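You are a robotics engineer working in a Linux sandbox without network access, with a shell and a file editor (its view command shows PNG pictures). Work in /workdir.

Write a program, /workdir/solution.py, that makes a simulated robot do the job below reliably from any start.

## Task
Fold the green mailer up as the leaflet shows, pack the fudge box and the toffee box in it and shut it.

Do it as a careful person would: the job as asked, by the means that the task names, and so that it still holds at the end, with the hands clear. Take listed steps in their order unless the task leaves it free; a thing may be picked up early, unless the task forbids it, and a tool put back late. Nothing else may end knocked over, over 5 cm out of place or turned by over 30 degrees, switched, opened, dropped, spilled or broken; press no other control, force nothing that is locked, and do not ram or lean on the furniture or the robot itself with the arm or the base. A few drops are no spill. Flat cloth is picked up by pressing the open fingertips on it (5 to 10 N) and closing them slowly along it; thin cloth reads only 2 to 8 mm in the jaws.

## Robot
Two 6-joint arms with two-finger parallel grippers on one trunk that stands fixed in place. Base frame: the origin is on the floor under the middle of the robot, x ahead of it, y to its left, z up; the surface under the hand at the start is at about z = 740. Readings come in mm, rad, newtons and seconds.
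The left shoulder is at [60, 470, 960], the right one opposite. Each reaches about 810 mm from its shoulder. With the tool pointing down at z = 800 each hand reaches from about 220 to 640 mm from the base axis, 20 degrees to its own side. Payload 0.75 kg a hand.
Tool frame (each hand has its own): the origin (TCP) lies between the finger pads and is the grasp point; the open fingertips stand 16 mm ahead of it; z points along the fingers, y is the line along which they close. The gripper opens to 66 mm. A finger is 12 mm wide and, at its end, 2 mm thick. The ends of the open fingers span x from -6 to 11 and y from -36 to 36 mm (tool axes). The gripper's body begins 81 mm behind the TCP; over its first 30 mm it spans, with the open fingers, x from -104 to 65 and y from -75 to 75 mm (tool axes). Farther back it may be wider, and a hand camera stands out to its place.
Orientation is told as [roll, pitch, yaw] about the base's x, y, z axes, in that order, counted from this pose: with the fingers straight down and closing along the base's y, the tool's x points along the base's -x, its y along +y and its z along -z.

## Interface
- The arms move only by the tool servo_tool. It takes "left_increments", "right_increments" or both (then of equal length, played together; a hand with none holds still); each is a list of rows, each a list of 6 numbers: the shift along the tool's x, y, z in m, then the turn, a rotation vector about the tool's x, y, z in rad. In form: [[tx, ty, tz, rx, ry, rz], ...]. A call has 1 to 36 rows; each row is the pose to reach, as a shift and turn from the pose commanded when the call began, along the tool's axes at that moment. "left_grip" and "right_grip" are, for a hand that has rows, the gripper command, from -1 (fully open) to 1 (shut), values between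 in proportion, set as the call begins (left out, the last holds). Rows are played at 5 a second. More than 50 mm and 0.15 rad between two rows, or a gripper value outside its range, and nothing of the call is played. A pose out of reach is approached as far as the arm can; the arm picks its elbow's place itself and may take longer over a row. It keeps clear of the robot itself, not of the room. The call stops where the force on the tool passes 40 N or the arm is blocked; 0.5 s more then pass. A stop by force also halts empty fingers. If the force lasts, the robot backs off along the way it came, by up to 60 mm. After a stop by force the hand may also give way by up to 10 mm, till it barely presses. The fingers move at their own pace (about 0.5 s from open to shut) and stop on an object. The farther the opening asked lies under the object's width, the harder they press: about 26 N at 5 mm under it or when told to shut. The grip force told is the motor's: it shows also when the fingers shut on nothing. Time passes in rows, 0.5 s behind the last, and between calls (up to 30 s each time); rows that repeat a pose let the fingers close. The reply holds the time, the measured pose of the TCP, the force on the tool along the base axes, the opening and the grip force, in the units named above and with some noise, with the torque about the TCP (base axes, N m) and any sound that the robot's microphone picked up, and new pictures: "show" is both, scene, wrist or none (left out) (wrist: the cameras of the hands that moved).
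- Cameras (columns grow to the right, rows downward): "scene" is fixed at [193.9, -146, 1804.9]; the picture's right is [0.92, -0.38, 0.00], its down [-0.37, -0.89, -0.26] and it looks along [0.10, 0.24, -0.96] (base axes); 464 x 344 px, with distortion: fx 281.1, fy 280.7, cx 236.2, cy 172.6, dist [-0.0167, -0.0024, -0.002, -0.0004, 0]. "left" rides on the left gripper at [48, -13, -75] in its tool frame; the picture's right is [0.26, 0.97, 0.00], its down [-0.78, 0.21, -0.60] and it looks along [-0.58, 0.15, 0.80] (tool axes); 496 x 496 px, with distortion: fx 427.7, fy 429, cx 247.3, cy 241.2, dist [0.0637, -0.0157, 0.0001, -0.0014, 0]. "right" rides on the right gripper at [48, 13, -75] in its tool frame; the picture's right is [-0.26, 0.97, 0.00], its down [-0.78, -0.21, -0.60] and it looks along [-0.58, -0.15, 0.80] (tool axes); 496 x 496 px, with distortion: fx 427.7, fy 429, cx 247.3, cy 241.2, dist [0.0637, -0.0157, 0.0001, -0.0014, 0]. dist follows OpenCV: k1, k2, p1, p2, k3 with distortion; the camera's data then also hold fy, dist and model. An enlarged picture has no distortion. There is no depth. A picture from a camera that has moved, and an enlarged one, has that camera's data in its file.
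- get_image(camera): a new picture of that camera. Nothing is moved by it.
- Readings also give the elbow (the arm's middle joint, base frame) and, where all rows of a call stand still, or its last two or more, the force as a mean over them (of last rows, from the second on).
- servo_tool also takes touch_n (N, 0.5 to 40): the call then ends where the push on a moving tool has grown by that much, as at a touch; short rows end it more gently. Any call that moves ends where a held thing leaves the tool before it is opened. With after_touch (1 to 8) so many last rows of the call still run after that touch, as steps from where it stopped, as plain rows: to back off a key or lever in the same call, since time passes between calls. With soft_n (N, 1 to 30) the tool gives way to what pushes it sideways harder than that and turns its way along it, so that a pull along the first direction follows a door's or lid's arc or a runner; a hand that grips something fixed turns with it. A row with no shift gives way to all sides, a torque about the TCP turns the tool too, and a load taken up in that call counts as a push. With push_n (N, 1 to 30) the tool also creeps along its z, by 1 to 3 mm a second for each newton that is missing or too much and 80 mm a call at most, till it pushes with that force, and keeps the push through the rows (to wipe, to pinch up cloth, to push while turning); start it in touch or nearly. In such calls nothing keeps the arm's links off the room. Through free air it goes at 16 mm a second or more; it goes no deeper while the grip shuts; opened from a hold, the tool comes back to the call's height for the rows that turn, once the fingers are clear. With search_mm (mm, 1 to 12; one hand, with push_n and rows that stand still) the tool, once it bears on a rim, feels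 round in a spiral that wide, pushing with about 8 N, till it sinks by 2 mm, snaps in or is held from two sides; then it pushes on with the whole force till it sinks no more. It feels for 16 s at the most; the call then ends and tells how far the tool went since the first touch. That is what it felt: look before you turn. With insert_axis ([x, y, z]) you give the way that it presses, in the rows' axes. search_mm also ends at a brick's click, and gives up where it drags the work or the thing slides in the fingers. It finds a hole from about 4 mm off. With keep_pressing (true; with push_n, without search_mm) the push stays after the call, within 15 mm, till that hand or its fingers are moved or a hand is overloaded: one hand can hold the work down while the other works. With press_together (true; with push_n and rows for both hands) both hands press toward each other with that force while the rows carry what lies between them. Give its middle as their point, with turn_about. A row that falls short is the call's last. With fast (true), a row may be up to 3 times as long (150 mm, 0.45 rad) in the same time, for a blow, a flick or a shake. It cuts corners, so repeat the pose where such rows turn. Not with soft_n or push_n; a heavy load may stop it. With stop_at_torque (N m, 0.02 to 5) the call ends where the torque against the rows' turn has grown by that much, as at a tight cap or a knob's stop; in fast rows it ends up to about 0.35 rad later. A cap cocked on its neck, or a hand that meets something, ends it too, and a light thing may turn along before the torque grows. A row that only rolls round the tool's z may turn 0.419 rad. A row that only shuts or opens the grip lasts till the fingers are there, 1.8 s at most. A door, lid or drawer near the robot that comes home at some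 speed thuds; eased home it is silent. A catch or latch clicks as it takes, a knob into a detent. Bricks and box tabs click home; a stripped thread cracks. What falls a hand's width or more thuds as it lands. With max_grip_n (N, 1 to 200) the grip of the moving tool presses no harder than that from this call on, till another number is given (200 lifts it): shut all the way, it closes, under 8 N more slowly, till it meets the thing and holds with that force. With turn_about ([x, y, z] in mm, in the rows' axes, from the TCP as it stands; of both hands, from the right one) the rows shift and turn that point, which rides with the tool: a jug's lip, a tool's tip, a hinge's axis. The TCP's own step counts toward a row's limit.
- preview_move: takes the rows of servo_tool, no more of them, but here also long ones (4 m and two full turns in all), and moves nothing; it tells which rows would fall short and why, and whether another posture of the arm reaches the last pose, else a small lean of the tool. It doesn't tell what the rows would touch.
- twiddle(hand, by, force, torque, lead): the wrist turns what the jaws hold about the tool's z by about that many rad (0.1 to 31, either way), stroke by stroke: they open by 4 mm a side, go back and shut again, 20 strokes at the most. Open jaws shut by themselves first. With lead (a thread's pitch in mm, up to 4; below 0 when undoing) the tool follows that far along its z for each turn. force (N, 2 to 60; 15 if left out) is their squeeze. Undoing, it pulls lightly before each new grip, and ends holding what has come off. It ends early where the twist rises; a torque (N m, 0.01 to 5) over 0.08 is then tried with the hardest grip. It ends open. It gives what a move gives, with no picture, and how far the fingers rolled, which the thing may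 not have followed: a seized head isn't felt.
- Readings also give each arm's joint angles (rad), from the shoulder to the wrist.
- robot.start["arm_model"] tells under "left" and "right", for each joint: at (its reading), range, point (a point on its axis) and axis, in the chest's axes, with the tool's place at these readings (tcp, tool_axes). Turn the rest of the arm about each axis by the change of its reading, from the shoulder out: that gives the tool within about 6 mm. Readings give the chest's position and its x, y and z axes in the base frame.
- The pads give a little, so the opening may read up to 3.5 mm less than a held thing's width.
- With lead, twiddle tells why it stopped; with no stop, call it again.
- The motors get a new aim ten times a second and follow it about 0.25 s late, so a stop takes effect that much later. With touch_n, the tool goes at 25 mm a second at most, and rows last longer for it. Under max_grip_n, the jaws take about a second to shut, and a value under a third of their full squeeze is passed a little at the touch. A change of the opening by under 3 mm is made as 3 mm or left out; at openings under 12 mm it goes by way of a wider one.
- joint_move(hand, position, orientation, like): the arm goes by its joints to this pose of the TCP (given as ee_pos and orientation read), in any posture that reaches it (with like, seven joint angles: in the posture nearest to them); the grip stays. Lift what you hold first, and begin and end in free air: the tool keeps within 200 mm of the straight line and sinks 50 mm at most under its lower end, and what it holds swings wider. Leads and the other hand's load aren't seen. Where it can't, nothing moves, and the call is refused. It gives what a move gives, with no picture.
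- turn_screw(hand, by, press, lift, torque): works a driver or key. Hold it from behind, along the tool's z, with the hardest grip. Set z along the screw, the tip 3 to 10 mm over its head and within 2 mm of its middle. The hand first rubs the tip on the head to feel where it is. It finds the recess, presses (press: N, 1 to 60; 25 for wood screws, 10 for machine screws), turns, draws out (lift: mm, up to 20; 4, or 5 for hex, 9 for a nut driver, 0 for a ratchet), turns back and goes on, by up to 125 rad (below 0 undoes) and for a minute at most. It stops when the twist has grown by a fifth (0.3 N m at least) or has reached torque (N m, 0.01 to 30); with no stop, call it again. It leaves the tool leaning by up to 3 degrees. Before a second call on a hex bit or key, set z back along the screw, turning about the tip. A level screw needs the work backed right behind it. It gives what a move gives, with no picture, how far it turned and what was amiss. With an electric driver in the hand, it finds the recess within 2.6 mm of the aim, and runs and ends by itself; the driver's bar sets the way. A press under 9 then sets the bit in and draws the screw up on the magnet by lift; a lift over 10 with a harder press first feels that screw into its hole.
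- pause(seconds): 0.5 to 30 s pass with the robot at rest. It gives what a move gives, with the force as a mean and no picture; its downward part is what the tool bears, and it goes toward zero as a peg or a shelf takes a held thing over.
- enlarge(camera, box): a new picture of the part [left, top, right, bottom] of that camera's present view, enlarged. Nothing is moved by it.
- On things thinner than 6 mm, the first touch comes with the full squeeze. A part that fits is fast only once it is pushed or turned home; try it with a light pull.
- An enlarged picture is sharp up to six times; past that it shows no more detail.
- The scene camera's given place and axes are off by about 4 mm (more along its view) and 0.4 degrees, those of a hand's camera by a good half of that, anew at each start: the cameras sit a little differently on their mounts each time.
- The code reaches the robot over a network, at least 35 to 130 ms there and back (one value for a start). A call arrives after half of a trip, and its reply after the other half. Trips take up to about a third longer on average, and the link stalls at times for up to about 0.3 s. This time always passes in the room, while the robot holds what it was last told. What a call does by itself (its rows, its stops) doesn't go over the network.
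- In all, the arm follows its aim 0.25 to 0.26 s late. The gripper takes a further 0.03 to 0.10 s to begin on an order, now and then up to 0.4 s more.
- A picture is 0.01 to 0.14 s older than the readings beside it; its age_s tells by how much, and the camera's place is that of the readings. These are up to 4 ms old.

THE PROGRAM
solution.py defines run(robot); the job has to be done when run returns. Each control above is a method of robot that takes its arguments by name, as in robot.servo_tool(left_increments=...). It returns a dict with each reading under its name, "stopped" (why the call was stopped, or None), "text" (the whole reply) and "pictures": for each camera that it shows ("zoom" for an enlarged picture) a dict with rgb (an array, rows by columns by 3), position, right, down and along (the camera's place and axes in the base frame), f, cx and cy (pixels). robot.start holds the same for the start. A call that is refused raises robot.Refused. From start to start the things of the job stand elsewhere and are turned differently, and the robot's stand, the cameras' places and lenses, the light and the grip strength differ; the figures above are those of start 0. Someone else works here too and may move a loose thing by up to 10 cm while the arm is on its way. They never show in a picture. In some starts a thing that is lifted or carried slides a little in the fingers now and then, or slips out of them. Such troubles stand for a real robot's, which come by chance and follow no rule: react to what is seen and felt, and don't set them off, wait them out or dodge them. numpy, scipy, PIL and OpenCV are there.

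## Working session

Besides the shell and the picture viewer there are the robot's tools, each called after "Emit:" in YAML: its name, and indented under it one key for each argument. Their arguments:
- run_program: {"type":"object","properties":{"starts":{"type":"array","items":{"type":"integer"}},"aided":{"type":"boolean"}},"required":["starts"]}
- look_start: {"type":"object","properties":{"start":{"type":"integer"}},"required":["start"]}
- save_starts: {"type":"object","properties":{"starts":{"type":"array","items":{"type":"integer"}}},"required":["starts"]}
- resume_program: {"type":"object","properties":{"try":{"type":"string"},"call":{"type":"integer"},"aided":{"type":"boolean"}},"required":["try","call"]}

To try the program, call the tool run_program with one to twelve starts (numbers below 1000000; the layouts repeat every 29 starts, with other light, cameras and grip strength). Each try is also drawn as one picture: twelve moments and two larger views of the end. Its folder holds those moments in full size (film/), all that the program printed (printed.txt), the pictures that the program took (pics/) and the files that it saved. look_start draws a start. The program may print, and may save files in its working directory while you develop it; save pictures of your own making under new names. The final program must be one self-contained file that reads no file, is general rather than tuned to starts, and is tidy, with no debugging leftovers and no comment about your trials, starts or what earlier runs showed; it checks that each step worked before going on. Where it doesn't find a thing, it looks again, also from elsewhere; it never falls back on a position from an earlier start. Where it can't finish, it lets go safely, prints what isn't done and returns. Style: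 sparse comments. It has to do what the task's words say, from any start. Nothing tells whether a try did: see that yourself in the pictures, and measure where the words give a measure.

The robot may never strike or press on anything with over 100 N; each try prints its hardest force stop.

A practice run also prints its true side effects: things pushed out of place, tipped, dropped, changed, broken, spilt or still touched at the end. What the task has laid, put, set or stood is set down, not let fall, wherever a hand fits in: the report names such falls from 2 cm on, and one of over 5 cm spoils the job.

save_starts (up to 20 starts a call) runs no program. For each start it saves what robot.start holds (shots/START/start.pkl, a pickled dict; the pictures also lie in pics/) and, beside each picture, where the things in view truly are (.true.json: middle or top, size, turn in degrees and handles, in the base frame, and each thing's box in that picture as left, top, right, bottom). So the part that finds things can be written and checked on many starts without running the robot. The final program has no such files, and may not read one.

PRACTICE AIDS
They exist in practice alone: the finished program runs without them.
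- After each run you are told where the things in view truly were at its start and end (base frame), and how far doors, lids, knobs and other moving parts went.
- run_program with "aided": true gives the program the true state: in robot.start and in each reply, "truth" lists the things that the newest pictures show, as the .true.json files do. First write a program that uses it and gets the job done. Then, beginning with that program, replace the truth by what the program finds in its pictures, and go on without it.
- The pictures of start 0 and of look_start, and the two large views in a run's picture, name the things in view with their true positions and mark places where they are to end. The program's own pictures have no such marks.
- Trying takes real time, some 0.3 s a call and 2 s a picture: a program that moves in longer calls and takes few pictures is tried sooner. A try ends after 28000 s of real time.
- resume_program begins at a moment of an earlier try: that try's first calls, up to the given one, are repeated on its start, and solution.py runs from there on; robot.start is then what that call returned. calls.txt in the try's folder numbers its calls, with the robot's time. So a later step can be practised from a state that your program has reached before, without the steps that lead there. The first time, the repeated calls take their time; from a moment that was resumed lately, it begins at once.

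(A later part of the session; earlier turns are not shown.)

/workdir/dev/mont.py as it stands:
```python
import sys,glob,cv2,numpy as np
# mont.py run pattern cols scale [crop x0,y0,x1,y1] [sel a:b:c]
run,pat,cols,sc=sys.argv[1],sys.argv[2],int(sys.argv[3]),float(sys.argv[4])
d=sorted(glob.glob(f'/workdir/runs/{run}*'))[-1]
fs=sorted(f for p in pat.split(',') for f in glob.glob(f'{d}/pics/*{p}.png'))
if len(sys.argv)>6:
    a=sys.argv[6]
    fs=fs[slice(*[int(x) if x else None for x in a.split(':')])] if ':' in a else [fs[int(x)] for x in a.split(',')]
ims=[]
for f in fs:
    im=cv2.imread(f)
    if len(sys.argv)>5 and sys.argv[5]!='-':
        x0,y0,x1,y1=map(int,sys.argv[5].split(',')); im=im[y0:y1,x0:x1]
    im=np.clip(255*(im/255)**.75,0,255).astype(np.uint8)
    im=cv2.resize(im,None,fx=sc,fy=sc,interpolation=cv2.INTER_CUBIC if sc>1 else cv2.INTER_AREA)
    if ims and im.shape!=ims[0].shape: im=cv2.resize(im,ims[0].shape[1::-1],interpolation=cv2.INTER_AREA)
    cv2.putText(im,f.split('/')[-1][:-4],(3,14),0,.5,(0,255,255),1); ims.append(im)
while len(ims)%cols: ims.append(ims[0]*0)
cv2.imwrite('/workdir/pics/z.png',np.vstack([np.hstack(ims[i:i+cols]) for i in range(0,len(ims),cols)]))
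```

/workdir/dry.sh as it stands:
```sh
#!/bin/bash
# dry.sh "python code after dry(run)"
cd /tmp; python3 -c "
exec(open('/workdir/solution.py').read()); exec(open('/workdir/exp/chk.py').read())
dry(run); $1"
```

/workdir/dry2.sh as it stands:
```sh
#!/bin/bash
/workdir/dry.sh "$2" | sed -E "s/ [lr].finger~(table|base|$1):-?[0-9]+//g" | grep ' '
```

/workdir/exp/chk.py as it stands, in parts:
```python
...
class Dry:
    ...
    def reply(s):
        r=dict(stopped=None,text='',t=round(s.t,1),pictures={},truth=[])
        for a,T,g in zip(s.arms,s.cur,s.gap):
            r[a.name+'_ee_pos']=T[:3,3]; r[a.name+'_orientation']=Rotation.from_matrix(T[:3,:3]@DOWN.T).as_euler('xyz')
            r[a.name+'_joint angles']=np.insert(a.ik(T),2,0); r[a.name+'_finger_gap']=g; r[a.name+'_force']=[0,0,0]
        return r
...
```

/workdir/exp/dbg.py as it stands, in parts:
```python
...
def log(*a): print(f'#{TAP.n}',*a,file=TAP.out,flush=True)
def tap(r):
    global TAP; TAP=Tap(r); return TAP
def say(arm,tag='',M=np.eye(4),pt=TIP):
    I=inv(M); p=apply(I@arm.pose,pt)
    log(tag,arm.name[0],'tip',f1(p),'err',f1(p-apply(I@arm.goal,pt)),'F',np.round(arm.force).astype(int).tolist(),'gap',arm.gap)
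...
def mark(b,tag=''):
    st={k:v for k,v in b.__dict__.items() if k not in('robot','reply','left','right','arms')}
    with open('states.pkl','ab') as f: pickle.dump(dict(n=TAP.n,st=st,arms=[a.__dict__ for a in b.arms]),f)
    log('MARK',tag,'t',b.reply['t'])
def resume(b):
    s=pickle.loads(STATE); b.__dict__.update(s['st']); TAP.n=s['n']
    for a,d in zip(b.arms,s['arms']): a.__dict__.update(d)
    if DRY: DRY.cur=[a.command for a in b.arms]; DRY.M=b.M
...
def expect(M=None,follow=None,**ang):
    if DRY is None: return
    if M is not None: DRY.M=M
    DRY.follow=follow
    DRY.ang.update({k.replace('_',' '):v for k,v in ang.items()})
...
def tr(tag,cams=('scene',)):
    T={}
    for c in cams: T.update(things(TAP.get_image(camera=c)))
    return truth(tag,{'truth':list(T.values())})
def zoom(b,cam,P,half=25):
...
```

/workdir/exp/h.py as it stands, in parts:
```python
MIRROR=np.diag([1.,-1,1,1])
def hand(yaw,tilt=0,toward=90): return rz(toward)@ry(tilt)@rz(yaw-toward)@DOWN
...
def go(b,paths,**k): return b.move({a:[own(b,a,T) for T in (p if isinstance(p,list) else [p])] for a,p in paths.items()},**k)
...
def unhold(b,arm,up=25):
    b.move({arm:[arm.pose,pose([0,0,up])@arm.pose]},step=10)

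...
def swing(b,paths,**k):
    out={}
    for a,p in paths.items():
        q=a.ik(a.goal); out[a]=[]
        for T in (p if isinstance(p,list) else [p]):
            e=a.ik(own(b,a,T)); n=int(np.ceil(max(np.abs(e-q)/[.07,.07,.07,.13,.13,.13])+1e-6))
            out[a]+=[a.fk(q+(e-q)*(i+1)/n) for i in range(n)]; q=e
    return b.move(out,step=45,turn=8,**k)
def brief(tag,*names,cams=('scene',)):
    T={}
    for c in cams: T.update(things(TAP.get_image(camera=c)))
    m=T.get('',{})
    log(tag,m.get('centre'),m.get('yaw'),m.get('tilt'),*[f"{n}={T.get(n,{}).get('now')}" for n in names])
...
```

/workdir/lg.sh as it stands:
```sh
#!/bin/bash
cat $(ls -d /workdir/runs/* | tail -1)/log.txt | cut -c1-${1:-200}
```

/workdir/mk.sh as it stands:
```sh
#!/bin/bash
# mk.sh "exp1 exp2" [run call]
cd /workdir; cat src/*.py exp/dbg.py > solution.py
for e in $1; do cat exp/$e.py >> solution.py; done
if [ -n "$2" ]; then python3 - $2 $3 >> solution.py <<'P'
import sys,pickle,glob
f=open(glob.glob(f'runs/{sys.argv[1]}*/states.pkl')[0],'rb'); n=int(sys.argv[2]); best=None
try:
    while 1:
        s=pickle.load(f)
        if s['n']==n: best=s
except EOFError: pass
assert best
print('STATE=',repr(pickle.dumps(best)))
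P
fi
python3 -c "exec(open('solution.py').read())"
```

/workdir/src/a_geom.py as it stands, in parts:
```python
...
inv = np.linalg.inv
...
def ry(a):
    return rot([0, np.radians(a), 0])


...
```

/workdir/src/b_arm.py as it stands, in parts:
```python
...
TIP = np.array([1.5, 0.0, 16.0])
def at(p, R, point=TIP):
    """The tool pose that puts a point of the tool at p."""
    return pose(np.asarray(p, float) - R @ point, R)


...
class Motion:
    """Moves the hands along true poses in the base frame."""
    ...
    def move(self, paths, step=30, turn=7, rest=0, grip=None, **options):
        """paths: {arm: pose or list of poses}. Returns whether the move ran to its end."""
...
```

```bash
cd /workdir; for i in 8 9 11 12 14 15 16; do echo "== x$i"; cat exp/x$i.py; done; cat runs/040*/log.txt | cut -c1-220 | tail -50
```

```text
== x8
def run(robot):
    b=Motion(tap(robot)); L,R=b.arms; resume(b)
    go(b,{L:at([212,190,50],DOWN)})
    hold(b,R,205,60,hand(-30,20,110),18)
    C=pose([212,WING_V,0])
    lift(b,L,C,60,24); refind(b,'free',('scene','left'))
    lift(b,L,C,60,70,force=4,start=8); refind(b,'free',('scene','left'))
    mark(b,'wing')
    unhold(b,R); hold(b,R,-10,30,hand(-90,15,90))
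    def W(bb,e,r=30,phi=0): return on('left wing',212,WING_V+r,1.3,rz(-phi)@rx(-90)@DOWN,back=bb,left_wing=e)
    expect(left_wing=30)
    go(b,{L:W(1,35,70)},grip=-0.2); b.settle(L)
    go(b,{L:W(1,35)}); say(L,'',b.M); tr('astride',('scene','left'))
    go(b,{L:W(1,35)},grip=1,rest=4); say(L,'',b.M); tr('gripped',('scene','left'))
    for bb in (10,20,40,60,80,100):
        e=np.interp(bb,[0,40],[35,0]); expect(back=bb,left_wing=e)
        go(b,{L:W(bb,e)},step=12); say(L,'',b.M); tr(f'b={bb}'); mark(b)
== x9
def run(robot):
    b=Motion(tap(robot)); L,R=b.arms; resume(b)
    spot=[-50,75,CARD]; R1,R2=hand(-70,15,20),hand(-70,36,178)
    unhold(b,R); hold(b,R,*spot[:2],R1,12)
    def W(bb,r=30):
        e=np.interp(bb,[0,50],[40,0])
        return on('left wing',215,WING_V+r,1.3,rz(-18)@rx(-90)@rz(180)@DOWN,back=bb,left_wing=e)
    expect(left_wing=32)
    go(b,{L:[at([212,200,90],hand(90,20)),at([212,200,90],hand(170,30))]},grip=-0.2)
    go(b,{L:pose([0,0,0])@W(1)@pose([0,0,-45])}); b.settle(L)
    go(b,{L:W(1)}); say(L,'',b.M)
    go(b,{L:W(1)},grip=1,rest=4); say(L,'',b.M); tr('gripped',('scene','left'))
    expect(back=65,left_wing=0)
    go(b,{L:[W(x) for x in range(5,70,6)]},step=20); say(L,'',b.M); refind(b,'b65')
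    M0,M1=b.M,on_table(410,0,0); pl,pr=[],[]
    for s in np.linspace(0,1,9)[1:]:
        b.M=blend(M0,M1,s); pl.append(own(b,L,W(65))); pr.append(push(b,R,blend(at(spot,R1),at(spot,R2),s),[5*(s<1),0,-10]))
    expect(M=M1)
    b.move({L:pl,R:pr},step=20); say(L,'',b.M); say(R,'',b.M); refind(b,'dragged'); mark(b)
    for bb in (95,122):
        expect(back=bb)
        go(b,{L:[W(x) for x in np.linspace(bb-24,bb,4)]},step=20); say(L,'',b.M); tr(f'b={bb}')
    b.move({R:[R.pose,R.pose@pose([0,0,-15])]}); go(b,{R:[at([-90,130,40],R2),at([-90,230,60],hand(-60,20,150))]}); refind(b,'free'); mark(b)
    for bb in (137,152):
        expect(back=bb)
        go(b,{L:[W(x) for x in np.linspace(bb-10,bb,2)]},step=20); say(L,'',b.M); tr(f'b={bb}')
    TAP.pause(seconds=15); tr('held')
    expect(back=85)
    go(b,{L:[W(x) for x in np.linspace(145,85,8)]},step=20); say(L,'',b.M); tr(f'b=85')
    go(b,{L:W(85)},grip=-.3,rest=2); go(b,{L:W(85)@pose([0,0,-50])}); refind(b,'released'); mark(b)
== x11
def run(robot):
    b=Motion(tap(robot)); L,R=b.arms; resume(b); expect(back=80)
    HA,HB=hand(-166,28,68),hand(-147,22,116)
    go(b,{L:[at([20,230,170],hand(120,40)),at([-60,150,110],hand(90,10)),at([-150,30,60],rz(90)@hand(0,8),PAD)],R:[at([-60,200,100],hand(-100,20,120)),at([-14,70,60],HA)]},grip=-1)
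    hold(b,R,-14,48,HA,16)
    C=pose([FRONT_U,28,0],rz(90))
    lift(b,L,C,69,31,10,4); refind(b,'free',('scene','left')); mark(b)
    lift(b,L,C,69,90,6,4,start=8); refind(b,'free',('scene','left')); mark(b)
    expect(front=44)
    unhold(b,R); hold(b,R,38,76,HB,16); mark(b)
    def Q(a,r,dz=0): return C@at([0,r*cos(a),r*sin(a)+dz],hand(0,np.interp(a,[70,160],[8,22])),PAD)
    go(b,{L:[Q(35,85,-8),Q(40,74,-8)]})
    def A(a):
        f=np.interp(a,[45,70,110,150],[3,4,4,0]); g=np.interp(a,[45,60,150],[0,4,8])
        T=Q(a,69,-8) if a<=90 else Q(a,61)
        return push(b,L,T,C[:3,:3]@[0,-f*cos(a)-g*sin(a),-f*sin(a)+g*cos(a)])
    for aa in ((46,54,62,70),(80,90,100),(110,120,130),(140,150,156)):
        expect(front=aa[-1]); b.move({L:[A(a) for a in aa]},step=8); say(L,'arc',b.M,PAD); tr('arc',('scene','left'))
    TAP.pause(seconds=15); tr('held',('scene','left'))
    expect(front=85)
    go(b,{L:[Q(a,61) for a in (150,135,120,105,90,75)]+[Q(70,90,10)]},step=15); refind(b,'free',('scene','left')); mark(b)
== x12
def run(robot):
    b=Motion(tap(robot)); L,R=b.arms; resume(b); expect(back=80,front=44)
    C=pose([FRONT_U,28,0],rz(90))
    def Q(a,r,dz=0): return C@at([0,r*cos(a),r*sin(a)+dz],hand(0,np.interp(a,[70,160],[8,22])),PAD)
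    go(b,{L:[Q(35,85,-8),Q(40,74,-8)]})
    def A(a):
        f=np.interp(a,[45,70,110,150],[3,4,4,0]); g=np.interp(a,[45,60,150],[0,4,8])
        T=Q(a,69,-8) if a<=90 else Q(a,61)
        return push(b,L,T,C[:3,:3]@[0,-f*cos(a)-g*sin(a),-f*sin(a)+g*cos(a)])
    expect(front=138); b.move({L:[A(a) for a in (46,54,62,70,80,90,100,110,120,130,138)]},step=8); say(L,'arc',b.M,PAD); tr('arc',('scene','left'))
    TAP.pause(seconds=15); tr('held',('scene','left'))
    expect(front=85)
    go(b,{L:[Q(a,61) for a in (135,120,105,90,75)]+[Q(70,90,10),Q(70,110,50)]},step=15); refind(b,'free',('scene','left')); mark(b)
    SIDE=at([-60,240,130],hand(-165,25,90))
    unhold(b,R); go(b,{R:at([0,50,50],HC)}); swing(b,{L:[at([-80,240,130],hand(90,10)),SIDE]})
    for A_,H in ((L,R),(R,L)):
        swing(b,{H:at([0,55,110],HC)})
        hold(b,H,0,36,HC,14)
        ear(b,A_,'back',81,150,12)
        ear(b,A_,'front',84,150,12 if H is R else 0)
        unhold(b,H,90); swing(b,{H:SIDE}); mark(b)
== x14
def run(robot):
    b=Motion(tap(robot)); L,R=b.arms; resume(b); expect(back=81,front=84)
    unhold(b,R); go(b,{R:at([0,50,50],HC)}); swing(b,{L:[at([-80,240,130],hand(90,10)),SIDE]})
    for A_,H in ((L,R),(R,L)):
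        if H is L: swing(b,{H:[at([-30,200,140],hand(-150,14,123)),at([0,55,120],HC)]})
        hold(b,H,0,47,HC,16)
        back_ear(b,A_,81)
        front_ear(b,A_,84)
        if H is R: unhold(b,H,90); swing(b,{H:[at([-30,200,130],hand(-150,14,123)),SIDE]})
        mark(b)
== x15
def run(robot):
    b=Motion(tap(robot)); L,R=b.arms; resume(b); expect(back=75,front=84,left_back_ear=86,left_front_ear=87,right_back_ear=85,right_front_ear=87)
    A_=R; n=A_.name; seen=[f'{n} outer wall',f'{n} wall top',f'{n} inner wall']
    swing(b,{A_:[at([-30,190,130],hand(-180,10,90)),at([0,230,60],hand(-180,8,90))]},grip=-1)
    fl=Flap(['left top','left inner'],(0,250.5),(0,1),180)
    raise_(b,A_,fl,38,8,3,seen=seen); refind(b,'free',('scene',n)); mark(b)
    raise_(b,A_,fl,90,5,3,below=8,seen=seen); refind(b,'free',('scene',n)); mark(b)
    fl=Flap(['left top','left inner'],(0,250.5),(0,1),-140,tilts=(28,24),shut=True)
    raise_(b,A_,fl,165,2,3,below=10,a0=35,wait=10,seen=seen); refind(b,'free',('scene',n)); mark(b)
== x16
def run(robot):
    b=Motion(tap(robot)); L,R=b.arms; resume(b); expect(back=75,front=84,left_back_ear=86,left_front_ear=87,right_back_ear=85,right_front_ear=87,right_top=36,right_inner=7)
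    A_,H=R,L; n=A_.name; seen=[f'{n} outer wall',f'{n} wall top',f'{n} inner wall']
    go(b,{A_:at([-10,200,140],hand(-180,15,120))})
    restore(b,A_,75); expect(back=82); mark(b)
    swing(b,{A_:[at([-30,200,140],hand(-160,15,90)),at([-30,230,140],hand(0,15,90))]})
    grip_raise(b,A_,seen=seen); refind(b,'free',('scene',n)); mark(b)
    straddle(b,A_,seen=seen); mark(b)
#189 restore r tip [23.1, -103.8, 42.6] err [2.3, 2.6, 3.3] F [4, 4, 4] gap 1.9
#191 down ([401.0, 6.0, 741.0], -2.0, 0) F 83 B 92 lid 1 tk - |L fe 88 be - w 0,-,- wg 10 |R fe 87 be 89 w 1,36,7 wg 0
#196 free ([400.0, 6.0, 741.0], -2.0, 0) F 83 B 83 lid 1 tk - |L fe 88 be 86 w 0,-,- wg 10 |R fe 87 be 84 w 1,36,7 wg 0
#196    M [400.2, 6.2] -2.1
#196 MARK  t 355.1
#200 gripped r tip [-34.8, -216.0, 34.6] err [0.2, 2.4, 0.2] F [2, 4, 3] gap 1.8
#202  [400.0, 6.0, 741.0] -92.0 0 right outer wall=0.0 right wall top=33.6 right inner wall=5.8
#203 a42.0 r tip [-36.2, -175.5, 94.8] err [-1.2, 0.6, -2.9] F [-6, -5, -2] gap 1.8
#205  [400.0, 6.0, 741.0] -92.0 0 right outer wall=38.8 right wall top=29.2 right inner wall=5.1
#206 a84 r tip [-36.5, -102.1, 120.0] err [-1.5, -0.1, -1.1] F [-9, -12, -2] gap 1.8
#208  [400.0, 6.0, 741.0] -92.0 0 right outer wall=81.4 right wall top=22.3 right inner wall=2.5
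#213 free ([400.0, 6.0, 741.0], -2.0, 0) F 83 B 82 lid 1 tk - |L fe 88 be 86 w 0,-,- wg 10 |R fe 87 be 84 w -,27,4 wg 0
#213    M [400.4, 6.3] -2.0
#213 MARK  t 377.7
#215 mid r tip [-29.4, -167.9, 57.6] err [-1.4, 1.1, -1.2] F [-5, -3, 4] gap 65.8
#217  [400.0, 6.0, 741.0] -92.0 0 right outer wall=52.2 right wall top=38.3 right inner wall=7.3 back wall=81.8 front wall=83.4 right front ear=87.2 right back ear=83.8
#218 near r tip [-27.4, -130.9, 60.2] err [0.6, 1.9, -0.2] F [-5, -5, 4] gap 65.8
#220  [400.0, 6.0, 741.0] -92.0 0 right outer wall=75.3 right wall top=46.7 right inner wall=7.9 back wall=81.1 front wall=83.4 right front ear=87.2 right back ear=None
#221 up r tip [-26.1, -92.9, 80.2] err [1.9, -0.1, -2.1] F [-4, -7, 3] gap 66.0
#223  [400.0, 6.0, 741.0] -92.0 0 right outer wall=86.2 right wall top=43.7 right inner wall=9.1 back wall=81.0 front wall=83.3 right front ear=88.9 right back ear=None
#224 t32 r tip [-27.4, -84.4, 73.3] err [0.6, -0.6, 0.8] F [-3, -5, 3] gap 65.8
#226  [400.0, 6.0, 741.0] -92.0 0 right outer wall=89.0 right wall top=60.1 right inner wall=12.5 back wall=81.1 front wall=83.3 right front ear=89.4 right back ear=None
#227 t14 r tip [-26.8, -81.1, 63.8] err [1.2, -0.4, 0.8] F [-6, -9, 4] gap 65.7
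#229  [400.0, 6.0, 741.0] -92.0 0 right outer wall=90.4 right wall top=70.8 right inner wall=21.7 back wall=81.8 front wall=83.5 right front ear=90.0 right back ear=None
#230 t0 r tip [-26.1, -78.8, 56.7] err [1.9, -0.0, 1.7] F [-4, -7, 4] gap 65.7
#232  [400.0, 6.0, 741.0] -92.0 0 right outer wall=90.4 right wall top=75.0 right inner wall=32.6 back wall=82.2 front wall=83.8 right front ear=90.0 right back ear=None
#233 g66 r tip [-26.1, -80.6, 47.2] err [1.9, 0.7, 1.2] F [-1, 1, 6] gap 65.8
#235  [400.0, 6.0, 741.0] -92.0 0 right outer wall=90.4 right wall top=74.3 right inner wall=42.9 back wall=82.4 front wall=83.9 right front ear=90.1 right back ear=None
#236 g57 r tip [-26.2, -85.2, 36.9] err [1.8, 1.1, 1.9] F [1, 4, 5] gap 56.9
#238  [400.0, 6.0, 741.0] -92.0 0 right outer wall=88.1 right wall top=76.3 right inner wall=55.6 back wall=82.7 front wall=83.9 right front ear=89.3 right back ear=None
#239 g47 r tip [-26.8, -90.8, 28.5] err [1.2, 0.5, 1.5] F [1, 3, 5] gap 46.9
#241  [400.0, 6.0, 741.0] -92.0 0 right outer wall=88.4 right wall top=76.6 right inner wall=68.2 back wall=82.9 front wall=83.9 right front ear=89.3 right back ear=None
#242 g37 r tip [-27.2, -94.7, 22.1] err [0.8, 1.6, 1.1] F [1, 4, 5] gap 37.2
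#244  [400.0, 6.0, 741.0] -92.0 0 right outer wall=88.7 right wall top=76.8 right inner wall=79.6 back wall=83.1 front wall=83.9 right front ear=89.4 right back ear=None
#245 g27 r tip [-27.5, -97.0, 19.6] err [0.5, 4.3, 2.6] F [5, 10, -4] gap 27.4
#247  [400.0, 6.0, 741.0] -92.0 0 right outer wall=88.9 right wall top=77.1 right inner wall=87.0 back wall=83.3 front wall=83.9 right front ear=89.4 right back ear=None
#248 >> stopped in row 1 (right hand): the held thing left the tool; the commanded pose is now the measured one
#248 g17 r tip [-25.3, -104.2, 18.5] err [0.0, 0.0, 0.0] F [0, 0, 1] gap 17.2
#250  [400.0, 6.0, 741.0] -92.0 0 right outer wall=89.9 right wall top=69.3 right inner wall=109.4 back wall=83.6 front wall=83.9 right front ear=89.6 right back ear=None
#250 MARK  t 400.4
```

View /workdir/start0/pics/000_scene.png

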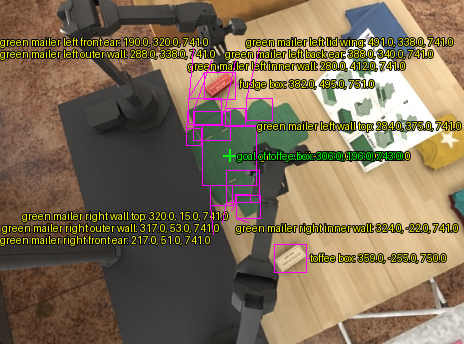

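```bash
cd /workdir; cat runs/042*/log.txt | cut -c1-220 | tail -22; cat > exp/x17.py <<'E'
def run(robot):
    b=Motion(tap(robot)); L,R=b.arms; resume(b); expect(back=83,front=84,left_back_ear=86,left_front_ear=87,right_back_ear=89,right_front_ear=89,right_top=70,right_inner=110,right_outer=90)
    n='right'; seen=[f'{n} outer wall',f'{n} wall top',f'{n} inner wall']
    def see(tag): say(R,tag,b.M); brief('',*seen,'back wall','front wall',cams=(n,))
    unhold(b,L,120); swing(b,{L:[at([0,140,150],hand(90,10,90)),at([-10,140,150],hand(-90,40,90))]},grip=-1); go(b,{L:at([-12,0,85],hand(-90,48,100))})
    zoom(b,'left',[35,-101,5],30); zoom(b,'left',[35,-104,70],40); see('pinch')
    go(b,{R:MIRROR@inv(b.M)@R.goal@MIRROR},grip=1,rest=4,max_grip_n=200); zoom(b,'left',[35,-101,5],30); see('hard')
    b.move({R:R.goal},grip=-.3,rest=2); TAP.pause(seconds=3); zoom(b,'left',[35,-101,5],30); see('open')
E
./mk.sh "h f x17" 042 275; ./dry2.sh 'R(outer|inner|top|front ear|back ear)'
```

```text
#251 holds l tip [-4.9, 46.1, 2.3] err [8.2, -9.4, 18.7] F [8, -11, 14] gap 0.0
#252 up r tip [-29.7, -102.3, 30.9] err [-1.7, 3.0, 0.9] F [7, 10, -7] gap 17.4
#254  [400.0, 7.0, 741.0] -92.0 0 right outer wall=89.6 right wall top=67.2 right inner wall=106.6 back wall=83.6 front wall=83.9
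#255 pinch r tip [-30.9, -102.6, 31.7] err [-2.9, 2.7, 1.7] F [4, 10, -2] gap 8.4
#257  [400.0, 6.0, 741.0] -92.0 0 right outer wall=90.0 right wall top=68.8 right inner wall=111.2 back wall=83.6 front wall=83.9
#258 24 r tip [-30.3, -102.2, 31.5] err [-2.3, 3.1, 7.5] F [-6, -2, 18] gap 8.4
#260  [400.0, 7.0, 741.0] -92.0 0 right outer wall=90.2 right wall top=68.6 right inner wall=111.3 back wall=83.6 front wall=83.9
#261 18 r tip [-28.4, -101.0, 31.1] err [-0.4, 4.3, 13.1] F [-11, -11, 22] gap 8.5
#263  [400.0, 8.0, 741.0] -92.0 0 right outer wall=90.4 right wall top=68.9 right inner wall=111.1 back wall=83.6 front wall=83.9
#264 12 r tip [-27.5, -100.8, 29.8] err [0.5, 4.5, 17.8] F [-11, -8, 26] gap 8.5
#266  [401.0, 8.0, 741.0] -92.0 0 right outer wall=90.3 right wall top=69.4 right inner wall=110.6 back wall=83.6 front wall=83.9
#267 6 r tip [-26.0, -100.5, 26.2] err [2.0, 4.8, 20.2] F [-14, -16, 27] gap 8.8
#269  [401.0, 8.0, 741.0] -92.0 0 right outer wall=90.4 right wall top=70.0 right inner wall=110.0 back wall=83.6 front wall=83.9
#270 0 r tip [-23.9, -100.8, 21.4] err [4.1, 4.5, 21.4] F [-7, -8, 28] gap 8.8
#272  [401.0, 8.0, 741.0] -92.0 0 right outer wall=90.3 right wall top=70.6 right inner wall=109.5 back wall=83.6 front wall=83.9
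#273 relax r tip [-23.8, -100.7, 20.7] err [0.1, 0.1, -0.7] F [-1, 1, 11] gap 8.5
#275  [401.0, 8.0, 741.0] -92.0 0 right outer wall=90.0 right wall top=71.2 right inner wall=108.8 back wall=83.6 front wall=83.9
#275 MARK  t 410.7
#276 open r tip [-26.7, -104.7, 16.5] err [1.3, 0.6, 1.5] F [-4, -6, 2] gap 26.6
#278  [401.0, 8.0, 741.0] -92.0 0 right outer wall=89.9 right wall top=69.3 right inner wall=109.4 back wall=83.7 front wall=83.9
1 l.rail~front:11
time 15.299999999999999 calls 9
```

Emit:
resume_program:
  try: "042_start16"
  call: 275
  aided: true

```text
start 16: the program ran to its end; ended at 431 s after 17 calls; force stops 0; side effects: xmas box right inner is still touched; picture: runs/045_start16/film.png
truly, at the start (base frame, mm): green mailer middle [292.0, -4.0, 741.0], turned -86.0 degrees; fudge box middle [381.0, 320.0, 751.0], turned -11.0 degrees; green mailer inside top [296.0, -3.0, 743.0], turned -86.0 degrees; toffee box middle [325.0, -384.0, 750.0], turned -127.0 degrees; green mailer left outer wall middle [283.0, 139.0, 741.0], turned to 0.0 degrees (shut 90.0, open 0.0); green mailer left back ear middle [383.0, 137.0, 741.0], turned to 0.0 degrees (shut 90.0, open 0.0); green mailer left wall top middle [280.0, 177.0, 741.0], turned to 0.0 degrees (shut 90.0, open 0.0); green mailer left inner wall middle [278.0, 214.0, 741.0], turned to 0.0 degrees (shut 90.0, open 0.0); green mailer left front ear middle [184.0, 125.0, 741.0], turned to -0.0 degrees (shut 90.0, open 0.0); green mailer back wall middle [392.0, 3.0, 741.0], turned to -0.0 degrees (shut 90.0, open 0.0); green mailer left lid wing middle [485.0, 131.0, 741.0], turned to 0.0 degrees (shut 90.0, open 0.0); green mailer right wall top middle [303.0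, -184.0, 741.0], turned to 0.0 degrees (shut 90.0, open 0.0); green mailer right outer wall middle [300.0, -146.0, 741.0], turned to 0.0 degrees (shut 90.0, open 0.0); green mailer right inner wall middle [305.0, -221.0, 741.0], turned to 0.0 degrees (shut 90.0, open 0.0); green mailer right back ear middle [399.0, -132.0, 741.0], turned to 0.0 degrees (shut 90.0, open 0.0); green mailer right front ear middle [200.0, -145.0, 741.0], turned to -0.0 degrees (shut 90.0, open 0.0)
truly, at the end (base frame, mm): green mailer middle [400.0, -1.0, 741.0], turned -91.0 degrees; fudge box middle [381.0, 320.0, 751.0], turned -11.0 degrees; green mailer inside top [404.0, -1.0, 743.0], turned -91.0 degrees; toffee box middle [325.0, -384.0, 750.0], turned -127.0 degrees; green mailer right front ear middle [358.0, -106.0, 778.0], turned to 89.3 degrees (shut 90.0, open 0.0); green mailer right inner wall middle [399.0, -88.0, 785.0], turned to 89.1 degrees (shut 90.0, open 0.0); green mailer right outer wall middle [398.0, -111.0, 776.0], turned to 88.0 degrees (shut 90.0, open 0.0); green mailer right wall top middle [398.0, -109.0, 812.0], turned to 60.5 degrees (shut 90.0, open 0.0); green mailer right back ear middle [439.0, -107.0, 778.0], turned to 89.3 degrees (shut 90.0, open 0.0); green mailer front wall middle [330.0, 0.0, 776.0], turned to 83.9 degrees (shut 90.0, open 0.0); green mailer lid middle [481.0, -3.0, 875.0], turned to 1.0 degrees (shut 90.0, open 0.0); green mailer back wall middle [471.0, -3.0, 776.0], turned to 83.6 degrees (shut 90.0, open 0.0); green mailer left lid wing middle [478.0, 120.0, 876.0], turned to 10.5 degrees (shut 90.0, open 0.0); green mailer right lid wing middle [478.0, -126.0, 876.0], turned to 0.1 degrees (shut 90.0, open 0.0);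 green mailer left outer wall middle [403.0, 142.0, 741.0], turned to 0.0 degrees (shut 90.0, open 0.0); green mailer tuck flap middle [490.0, -3.0, 970.0], turned to 0.0 degrees (shut 90.0, open 0.0)
truly, parts that move: green mailer left outer wall turns from 90 (shut) to 0 (open) degrees: 0 at the start, 0 to 0 on the way, 0 at the end; green mailer left back ear turns from 90 (shut) to 0 (open) degrees: 0 at the start, 0 to 86.1 on the way, 86 at the end; green mailer left wall top turns from 90 (shut) to 0 (open) degrees: 0 at the start, 0 to 0 on the way, 0 at the end; green mailer left inner wall turns from 90 (shut) to 0 (open) degrees: 0 at the start, 0 to 0 on the way, 0 at the end; green mailer left front ear turns from 90 (shut) to 0 (open) degrees: -0 at the start, -0 to 88.1 on the way, 88.1 at the end; green mailer back wall turns from 90 (shut) to 0 (open) degrees: -0 at the start, -0 to 83.7 on the way, 83.6 at the end; green mailer left lid wing turns from 90 (shut) to 0 (open) degrees: 0 at the start, 0 to 10.5 on the way, 10.5 at the end; green mailer right wall top turns from 90 (shut) to 0 (open) degrees: 0 at the start, 0 to 71.6 on the way, 60.5 at the end
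```

```bash
cd /workdir; ./lg.sh; ls runs/045*/pics; python3 dev/mont.py 045 zoom 2 1.0
```

```text
#279 zoom [299.3, 76.5, 59.3]
#281 zoom [290.2, 203.9, 80.6]
#282 pinch r tip [-23.8, -101.2, 20.8] err [0.1, -0.4, -0.6] F [-1, 2, 6] gap 8.5
#283  [401.0, 8.0, 742.0] -92.0 0 right outer wall=89.9 right wall top=71.6 right inner wall=108.5 back wall=83.7 front wall=83.9
#285 zoom [298.1, 74.6, 59.6]
#286 hard r tip [-23.3, -101.0, 21.0] err [0.6, -0.2, -0.4] F [-2, -3, 2] gap 8.5
#287  [402.0, 8.0, 742.0] -92.0 0 right outer wall=89.9 right wall top=71.6 right inner wall=108.5 back wall=83.7 front wall=83.9
#290 zoom [296.9, 72.5, 59.9]
#291 open r tip [-23.8, -98.9, 22.5] err [0.1, 1.9, 1.1] F [4, 4, -4] gap 42.4
#292  [400.0, -1.0, 741.0] -91.0 0 right outer wall=88.0 right wall top=60.5 right inner wall=89.1 back wall=83.6 front wall=83.9
329_right.json
329_right.png
333_left.json
333_left.png
334_zoom.json
334_zoom.png
335_left.json
335_left.png
336_zoom.json
336_zoom.png
337_right.json
337_right.png
339_left.json
339_left.png
340_zoom.json
340_zoom.png
341_right.json
341_right.png
344_left.json
344_left.png
345_zoom.json
345_zoom.png
346_right.json
346_right.png
```

View /workdir/pics/z.png

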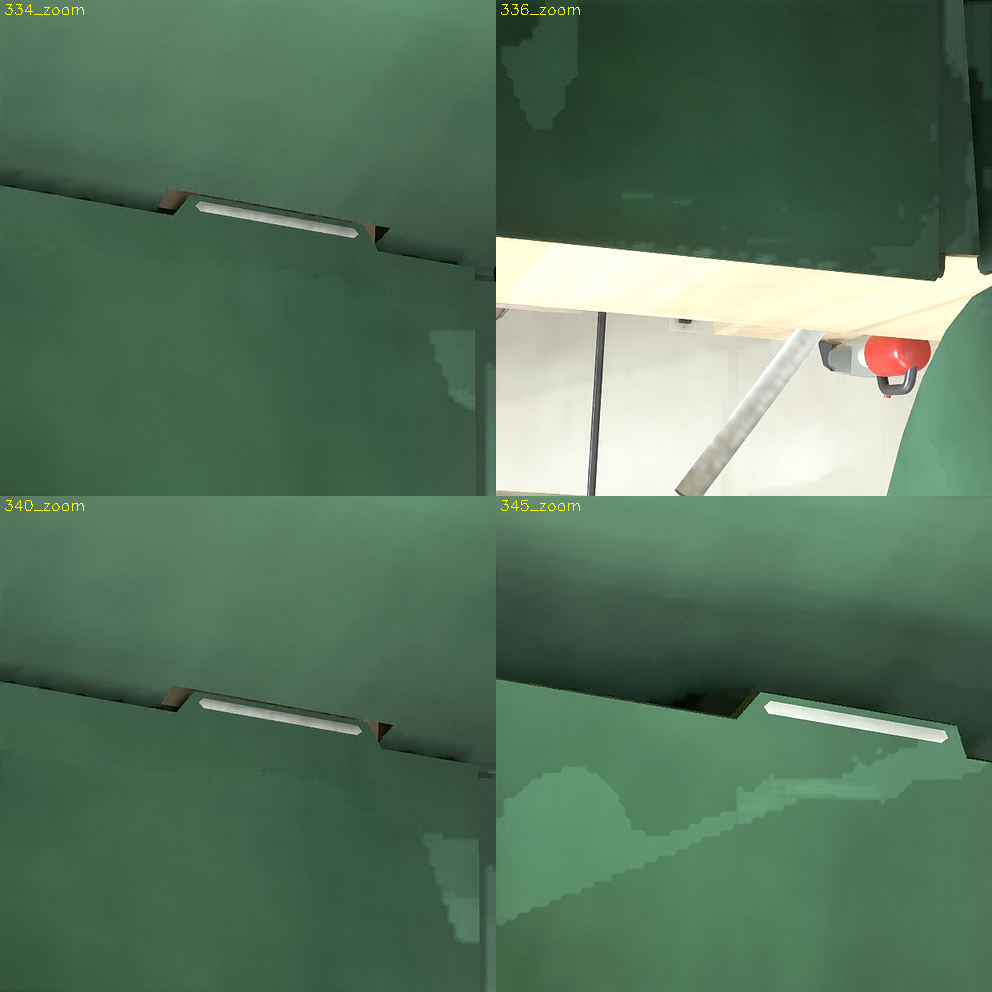

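```bash
cd /workdir; python3 -c "
import cv2,numpy as np
d='runs/045_start16/pics/'
o=[]
for f,c in (('334',(140,160,420,280)),('345',(216,160,496,280))):
    im=cv2.imread(d+f+'_zoom.png')[c[1]:c[3],c[0]:c[2]][::-1,::-1]
    im=np.clip(255*(im/255)**.6,0,255).astype(np.uint8)
    o.append(cv2.resize(im,None,fx=3.5,fy=3.5,interpolation=cv2.INTER_CUBIC))
cv2.imwrite('pics/z.png',np.vstack(o))"; cat runs/045_start16/pics/334_zoom.json
```

```text
{"position": [373.8, 102.5, 852.6], "right": [0.9798, 0.1907, -0.0603], "down": [0.0759, -0.0754, 0.9942], "along": [0.185, -0.9787, -0.0884], "f": 1794.8, "cx": 34.3, "cy": 930.3, "age_s": 0.028}
```

View /workdir/pics/z.png

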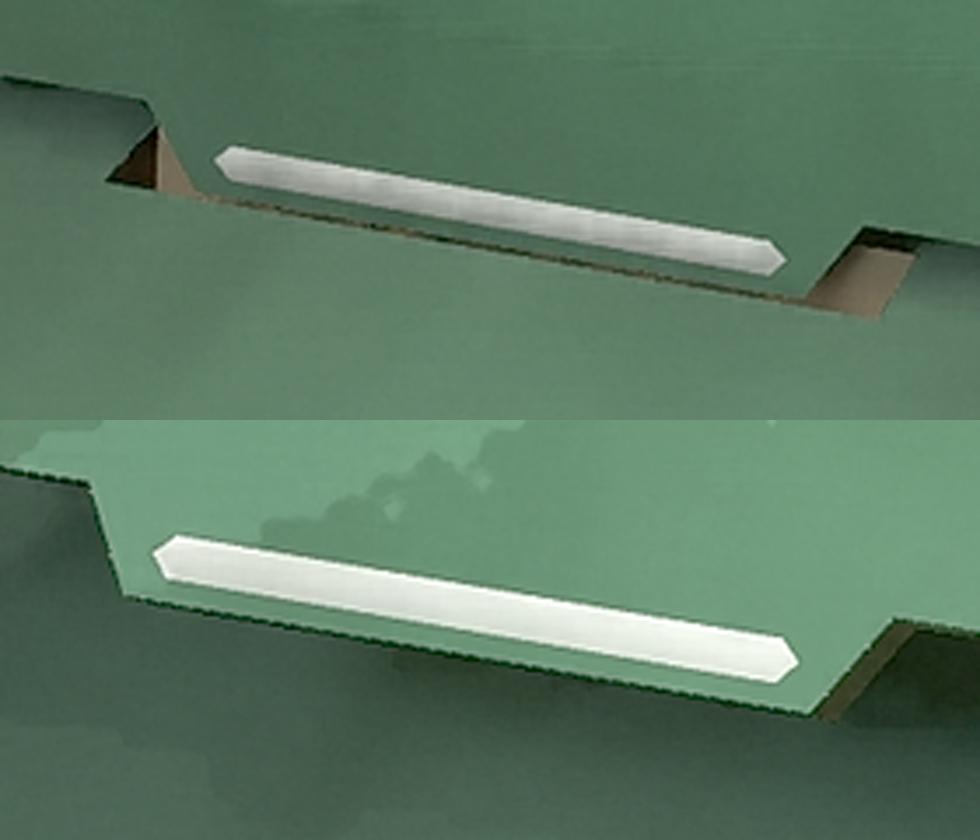

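```bash
cd /workdir; for r in 034 035 036 037 038 039; do echo "== $r"; grep -E "wall top=|free|MARK" runs/${r}*/log.txt | sed -E 's/right |wall//g; s/\[[^]]*\] -?[0-9.]+ [0-9]+//; s/ +/ /g' | cut -c1-110; done
```

```text
== 034
#161 outer =1.8 top=19.5 inner =15.0
#164 free ([402.0, 6.0, 741.0], -1.0, 0) F 83 B 75 lid 2 tk - |L fe 88 be 86 w 0,0,- wg - |R fe 87 be 84 w 0,3
#164 MARK t 314.5
#169 outer =-0.0 top=24.5 inner =18.2
#172 outer =12.1 top=50.5 inner =17.9
#175 free ([402.0, 6.0, 741.0], -1.0, 0) F 83 B 75 lid - tk - |L fe 88 be 86 w 0,0,- wg - |R fe 87 be 84 w 0,2
#175 MARK t 324.6
#180 outer =-0.0 top=43.4 inner =37.7
#183 outer =-0.0 top=44.8 inner =86.8
#186 outer =-0.0 top=45.6 inner =122.9
#190 free ([403.0, 7.0, 741.0], -1.0, 0) F 83 B 75 lid - tk - |L fe 88 be 86 w 0,0,- wg - |R fe 87 be 84 w 0,2
#190 MARK t 350.6
== 035
#202 outer =25.8 top=23.5 inner =73.6
#205 free ([403.0, 8.0, 741.0], -1.0, 0) F 83 B - lid - tk - |L fe 88 be 86 w 0,-,0 wg 10 |R fe 87 be 84 w 7,2
#205 MARK t 369.9
#211 outer =55.5 top=27.6 inner =73.6
#214 outer =93.1 top=22.9 inner =73.6
#218 free ([405.0, 10.0, 741.0], 0.0, 0) F 83 B 75 lid - tk - |L fe 88 be 86 w 0,-,0 wg 10 |R fe 87 be - w 54,
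#218 MARK t 394.3
#222 outer =53.6 top=23.4 inner =73.6 back =74.6 front =82.7 front ear=87.2 back ear=None
#225 outer =66.8 top=23.4 inner =73.6 back =74.6 front =82.7 front ear=87.2 back ear=None
#228 outer =87.2 top=23.4 inner =73.6 back =74.6 front =82.6 front ear=89.1 back ear=None
#231 outer =87.9 top=25.4 inner =83.6 back =74.6 front =82.6 front ear=89.2 back ear=None
#234 outer =88.9 top=19.1 inner =100.4 back =74.7 front =82.6 front ear=89.4 back ear=None
#237 outer =89.7 top=20.2 inner =104.7 back =75.1 front =82.6 front ear=89.6 back ear=None
#240 outer =89.5 top=20.3 inner =108.4 back =75.8 front =82.6 front ear=89.5 back ear=None
#243 outer =89.5 top=21.3 inner =110.3 back =76.2 front =82.6 front ear=89.5 back ear=None
#246 outer =89.5 top=25.1 inner =111.5 back =77.0 front =82.6 front ear=89.5 back ear=None
#249 outer =89.5 top=28.5 inner =112.2 back =77.8 front =82.6 front ear=89.5 back ear=None
#252 outer =89.5 top=34.1 inner =113.7 back =78.9 front =82.6 front ear=89.5 back ear=None
#252 MARK t 418.0
#256 free ([401.0, 2.0, 741.0], 0.0, 0) F 83 B - lid - tk - |L fe 88 be 86 w 0,0,0 wg 11 |R fe 87 be - w 54,23
#256 MARK t 421.8
== 036
#175 outer =-0.0 top=19.1 inner =13.5
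#178 outer =10.4 top=33.6 inner =19.8
#181 outer =9.7 top=77.7 inner =19.3
#184 free ([402.0, 7.0, 741.0], -1.0, 0) F 83 B 75 lid 2 tk - |L fe 88 be 86 w 0,-,- wg - |R fe 87 be 84 w 1,3
#184 MARK t 344.0
#189 outer =2.0 top=46.8 inner =9.2 back =74.7 front =83.4 front ear=87.2 back ear=83.7
#192 outer =13.1 top=69.1 inner =13.8 back =74.7 front =83.4 front ear=87.2 back ear=83.7
#195 outer =19.2 top=91.4 inner =16.7 back =74.7 front =83.4 front ear=87.2 back ear=83.7
#198 outer =12.7 top=124.8 inner =15.4 back =74.7 front =83.4 front ear=88.6 back ear=88.7
#201 outer =6.8 top=126.0 inner =14.7 back =74.7 front =83.4 front ear=87.2 back ear=83.8
#204 outer =6.1 top=125.4 inner =14.5 back =74.7 front =83.4 front ear=87.2 back ear=83.7
#207 outer =5.8 top=71.8 inner =6.5 back =74.7 front =83.4 front ear=87.2 back ear=83.7
#210 outer =5.8 top=71.8 inner =6.5 back =74.7 front =83.4 front ear=87.2 back ear=83.7
#213 outer =5.8 top=71.8 inner =6.5 back =74.7 front =83.4 front ear=87.2 back ear=83.7
#216 outer =5.8 top=71.8 inner =6.5 back =74.7 front =83.4 front ear=87.2 back ear=83.7
#219 outer =5.8 top=71.8 inner =6.5 back =74.7 front =83.4 front ear=87.2 back ear=83.7
#222 outer =5.8 top=71.8 inner =6.5 back =74.7 front =82.3 front ear=88.4 back ear=83.7
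#222 MARK t 372.0
== 037
#190 outer =0.4 top=32.7 inner =6.1
#193 outer =29.3 top=29.9 inner =6.1
#196 outer =56.7 top=31.3 inner =4.8
#201 free ([401.0, 7.0, 741.0], -1.0, 0) F 83 B 75 lid 2 tk - |L fe 88 be 86 w 0,-,- wg 10 |R fe 87 be 84 w 24
#201 MARK t 364.4
#205 outer =10.0 top=35.8 inner =5.2 back =74.7 front =83.4 front ear=87.2 back ear=83.7
#208 outer =38.2 top=34.2 inner =5.9 back =74.4 front =83.4 front ear=87.0 back ear=83.5
#211 outer =49.3 top=33.5 inner =4.5 back =74.1 front =83.4 front ear=86.8 back ear=83.4
#214 outer =44.7 top=35.7 inner =5.3 back =74.1 front =83.4 front ear=86.8 back ear=83.4
#217 outer =44.1 top=37.5 inner =6.2 back =74.1 front =83.4 front ear=86.8 back ear=83.4
#220 outer =32.8 top=43.0 inner =7.7 back =74.0 front =83.4 front ear=86.8 back ear=83.4
#223 outer =28.3 top=43.9 inner =8.3 back =74.0 front =83.4 front ear=86.8 back ear=83.4
#226 outer =26.5 top=45.8 inner =9.1 back =74.0 front =83.4 front ear=86.8 back ear=83.4
#229 outer =25.4 top=46.0 inner =8.9 back =73.9 front =83.4 front ear=86.8 back ear=83.3
#232 outer =22.0 top=54.8 inner =7.1 back =73.9 front =83.4 front ear=86.8 back ear=83.3
#235 outer =15.8 top=69.8 inner =4.9 back =73.8 front =83.4 front ear=86.6 back ear=83.2
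#235 MARK t 386.5
== 038
#205 outer =19.3 top=29.0 inner =5.0 back =74.7 front =83.4 front ear=87.2 back ear=83.7
#208 outer =47.3 top=28.3 inner =5.2 back =74.7 front =83.4 front ear=87.2 back ear=83.7
#211 outer =84.7 top=-9.5 inner =0.5 back =74.7 front =83.4 front ear=88.7 back ear=87.9
#214 outer =87.0 top=5.6 inner =4.4 back =74.7 front =83.4 front ear=89.1 back ear=None
#217 outer =86.4 top=16.9 inner =7.2 back =74.7 front =83.4 front ear=89.0 back ear=88.5
#220 outer =89.4 top=13.4 inner =7.2 back =74.7 front =83.4 front ear=89.5 back ear=89.4
#223 outer =90.4 top=10.8 inner =8.0 back =74.7 front =83.3 front ear=90.8 back ear=91.1
#226 outer =90.0 top=8.7 inner =7.9 back =74.7 front =82.8 front ear=89.6 back ear=90.1
#229 outer =92.1 top=-0.2 inner =5.0 back =74.6 front =82.4 front ear=107.0 back ear=97.3
#232 outer =91.5 top=-3.2 inner =3.8 back =74.6 front =82.3 front ear=100.2 back ear=94.7
#235 outer =90.3 top=-1.7 inner =3.6 back =74.6 front =82.3 front ear=89.8 back ear=90.0
#235 MARK t 388.2
== 039
#205 outer =40.4 top=41.4 inner =7.7 back =74.7 front =83.4 front ear=87.2 back ear=83.7
#208 outer =64.1 top=106.0 inner =-3.6 back =76.3 front =83.4 front ear=92.7 back ear=None
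#211 outer =75.3 top=65.0 inner =3.4 back =76.3 front =83.4 front ear=87.2 back ear=None
#214 outer =83.7 top=67.9 inner =5.8 back =76.3 front =83.4 front ear=88.5 back ear=None
#217 outer =92.5 top=62.1 inner =21.6 back =77.6 front =83.1 front ear=112.1 back ear=105.6
#220 outer =93.4 top=50.4 inner =48.9 back =78.1 front =82.9 front ear=127.4 back ear=105.7
#223 outer =93.4 top=50.7 inner =49.0 back =78.3 front =83.2 front ear=127.6 back ear=None
#226 outer =93.0 top=51.5 inner =48.0 back =78.4 front =83.4 front ear=124.0 back ear=None
#229 outer =92.5 top=50.7 inner =51.7 back =78.7 front =83.8 front ear=121.3 back ear=None
#232 outer =92.3 top=53.7 inner =48.8 back =78.8 front =84.4 front ear=121.3 back ear=None
#235 outer =92.1 top=58.0 inner =41.4 back =79.0 front =84.4 front ear=116.0 back ear=None
#238 outer =90.3 top=62.7 inner =35.4 back =79.3 front =84.4 front ear=90.2 back ear=None
#238 MARK t 390.7
```

```bash
cd /workdir
cat >> exp/f.py <<'E'
def straddle2(b,arm,u=-28,lean=12,seen=(),wait=10):
    def H(t): return hand(0,t,90)@ry(-lean)
    def S(z,g,out=0): return at([u,109.8+out,z],H(0),TIP+[0,g/2,0])
    def I(v,z,t): return at([u,v,z],H(t),TIP-[0,33,0])
    n=arm.name; cams=('scene',n)
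    def see(tag): say(arm,tag,b.M,TIP-[0,arm.side*arm.gap/2,0]); brief('',*seen,'back wall','front wall',f'{n} front ear',f'{n} back ear',cams=cams)
    swing(b,{arm:[I(215,150,45),I(205,86,52)]},grip=-1)
    for k,ang in (((150,98,50),(52,40)),((110,100,45),(72,50)),((106,85,40),(58,90)),((104,73,35),(50,110)),((80,74,28),(60,105)),((60,73,20),(76,98)),((47,70,13),(88,92))):
        expect(**{f'{n} outer':ang[0],f'{n} top':ang[1],f'{n} inner':0}); go(b,{arm:I(*k)},step=8,turn=4); see(str(k))
        if k[0]==104 and wait: TAP.pause(seconds=wait)
    go(b,{arm:S(55,66,2)},step=10,turn=4); see('t0')
    G=[66,57,47,37,27,17,9]; Z=[55,46,35,27,21,17,15]
    expect(**{f'{n} top':90,f'{n} inner':90})
    for k in range(6):
        go(b,{arm:S(Z[k+1],G[k+1])},grip=1-G[k]/33,step=5); see(f'g{G[k]}')
        if b.reply['stopped']: return
    go(b,{arm:S(15,9)},grip=1,rest=4); see('pinch')
E
cat > exp/x18.py <<'E'
def run(robot):
    b=Motion(tap(robot)); L,R=b.arms; resume(b); expect(back=83,front=84,left_back_ear=86,left_front_ear=87,right_back_ear=85,right_front_ear=87,right_top=27,right_inner=4,right_outer=40)
    n='right'; seen=[f'{n} outer wall',f'{n} wall top',f'{n} inner wall']
    straddle2(b,R,seen=seen); mark(b)
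    b.move({R:R.goal},grip=-.3,rest=2); TAP.pause(seconds=5); tr('open',('scene','right'))
E
./mk.sh "h f x18" 040 213; ./dry2.sh 'R(outer|inner|top|front ear|back ear)'
cat > lg2.sh <<'E'
#!/bin/bash
cat $(ls -d /workdir/runs/* | tail -1)/log.txt | sed -E 's/(right|left) |wall//g; s/ +/ /g; s/\.0\b//g' | awk '/^#[0-9]+ \[|^#[0-9]+ None/{sub(/^#[0-9]+/,""); printf " |%s", $0; next} {printf "\n%s", $0}' | cut -c1-${1:-230}
E
chmod +x lg2.sh
```

```text
time 21.9 calls 51
```

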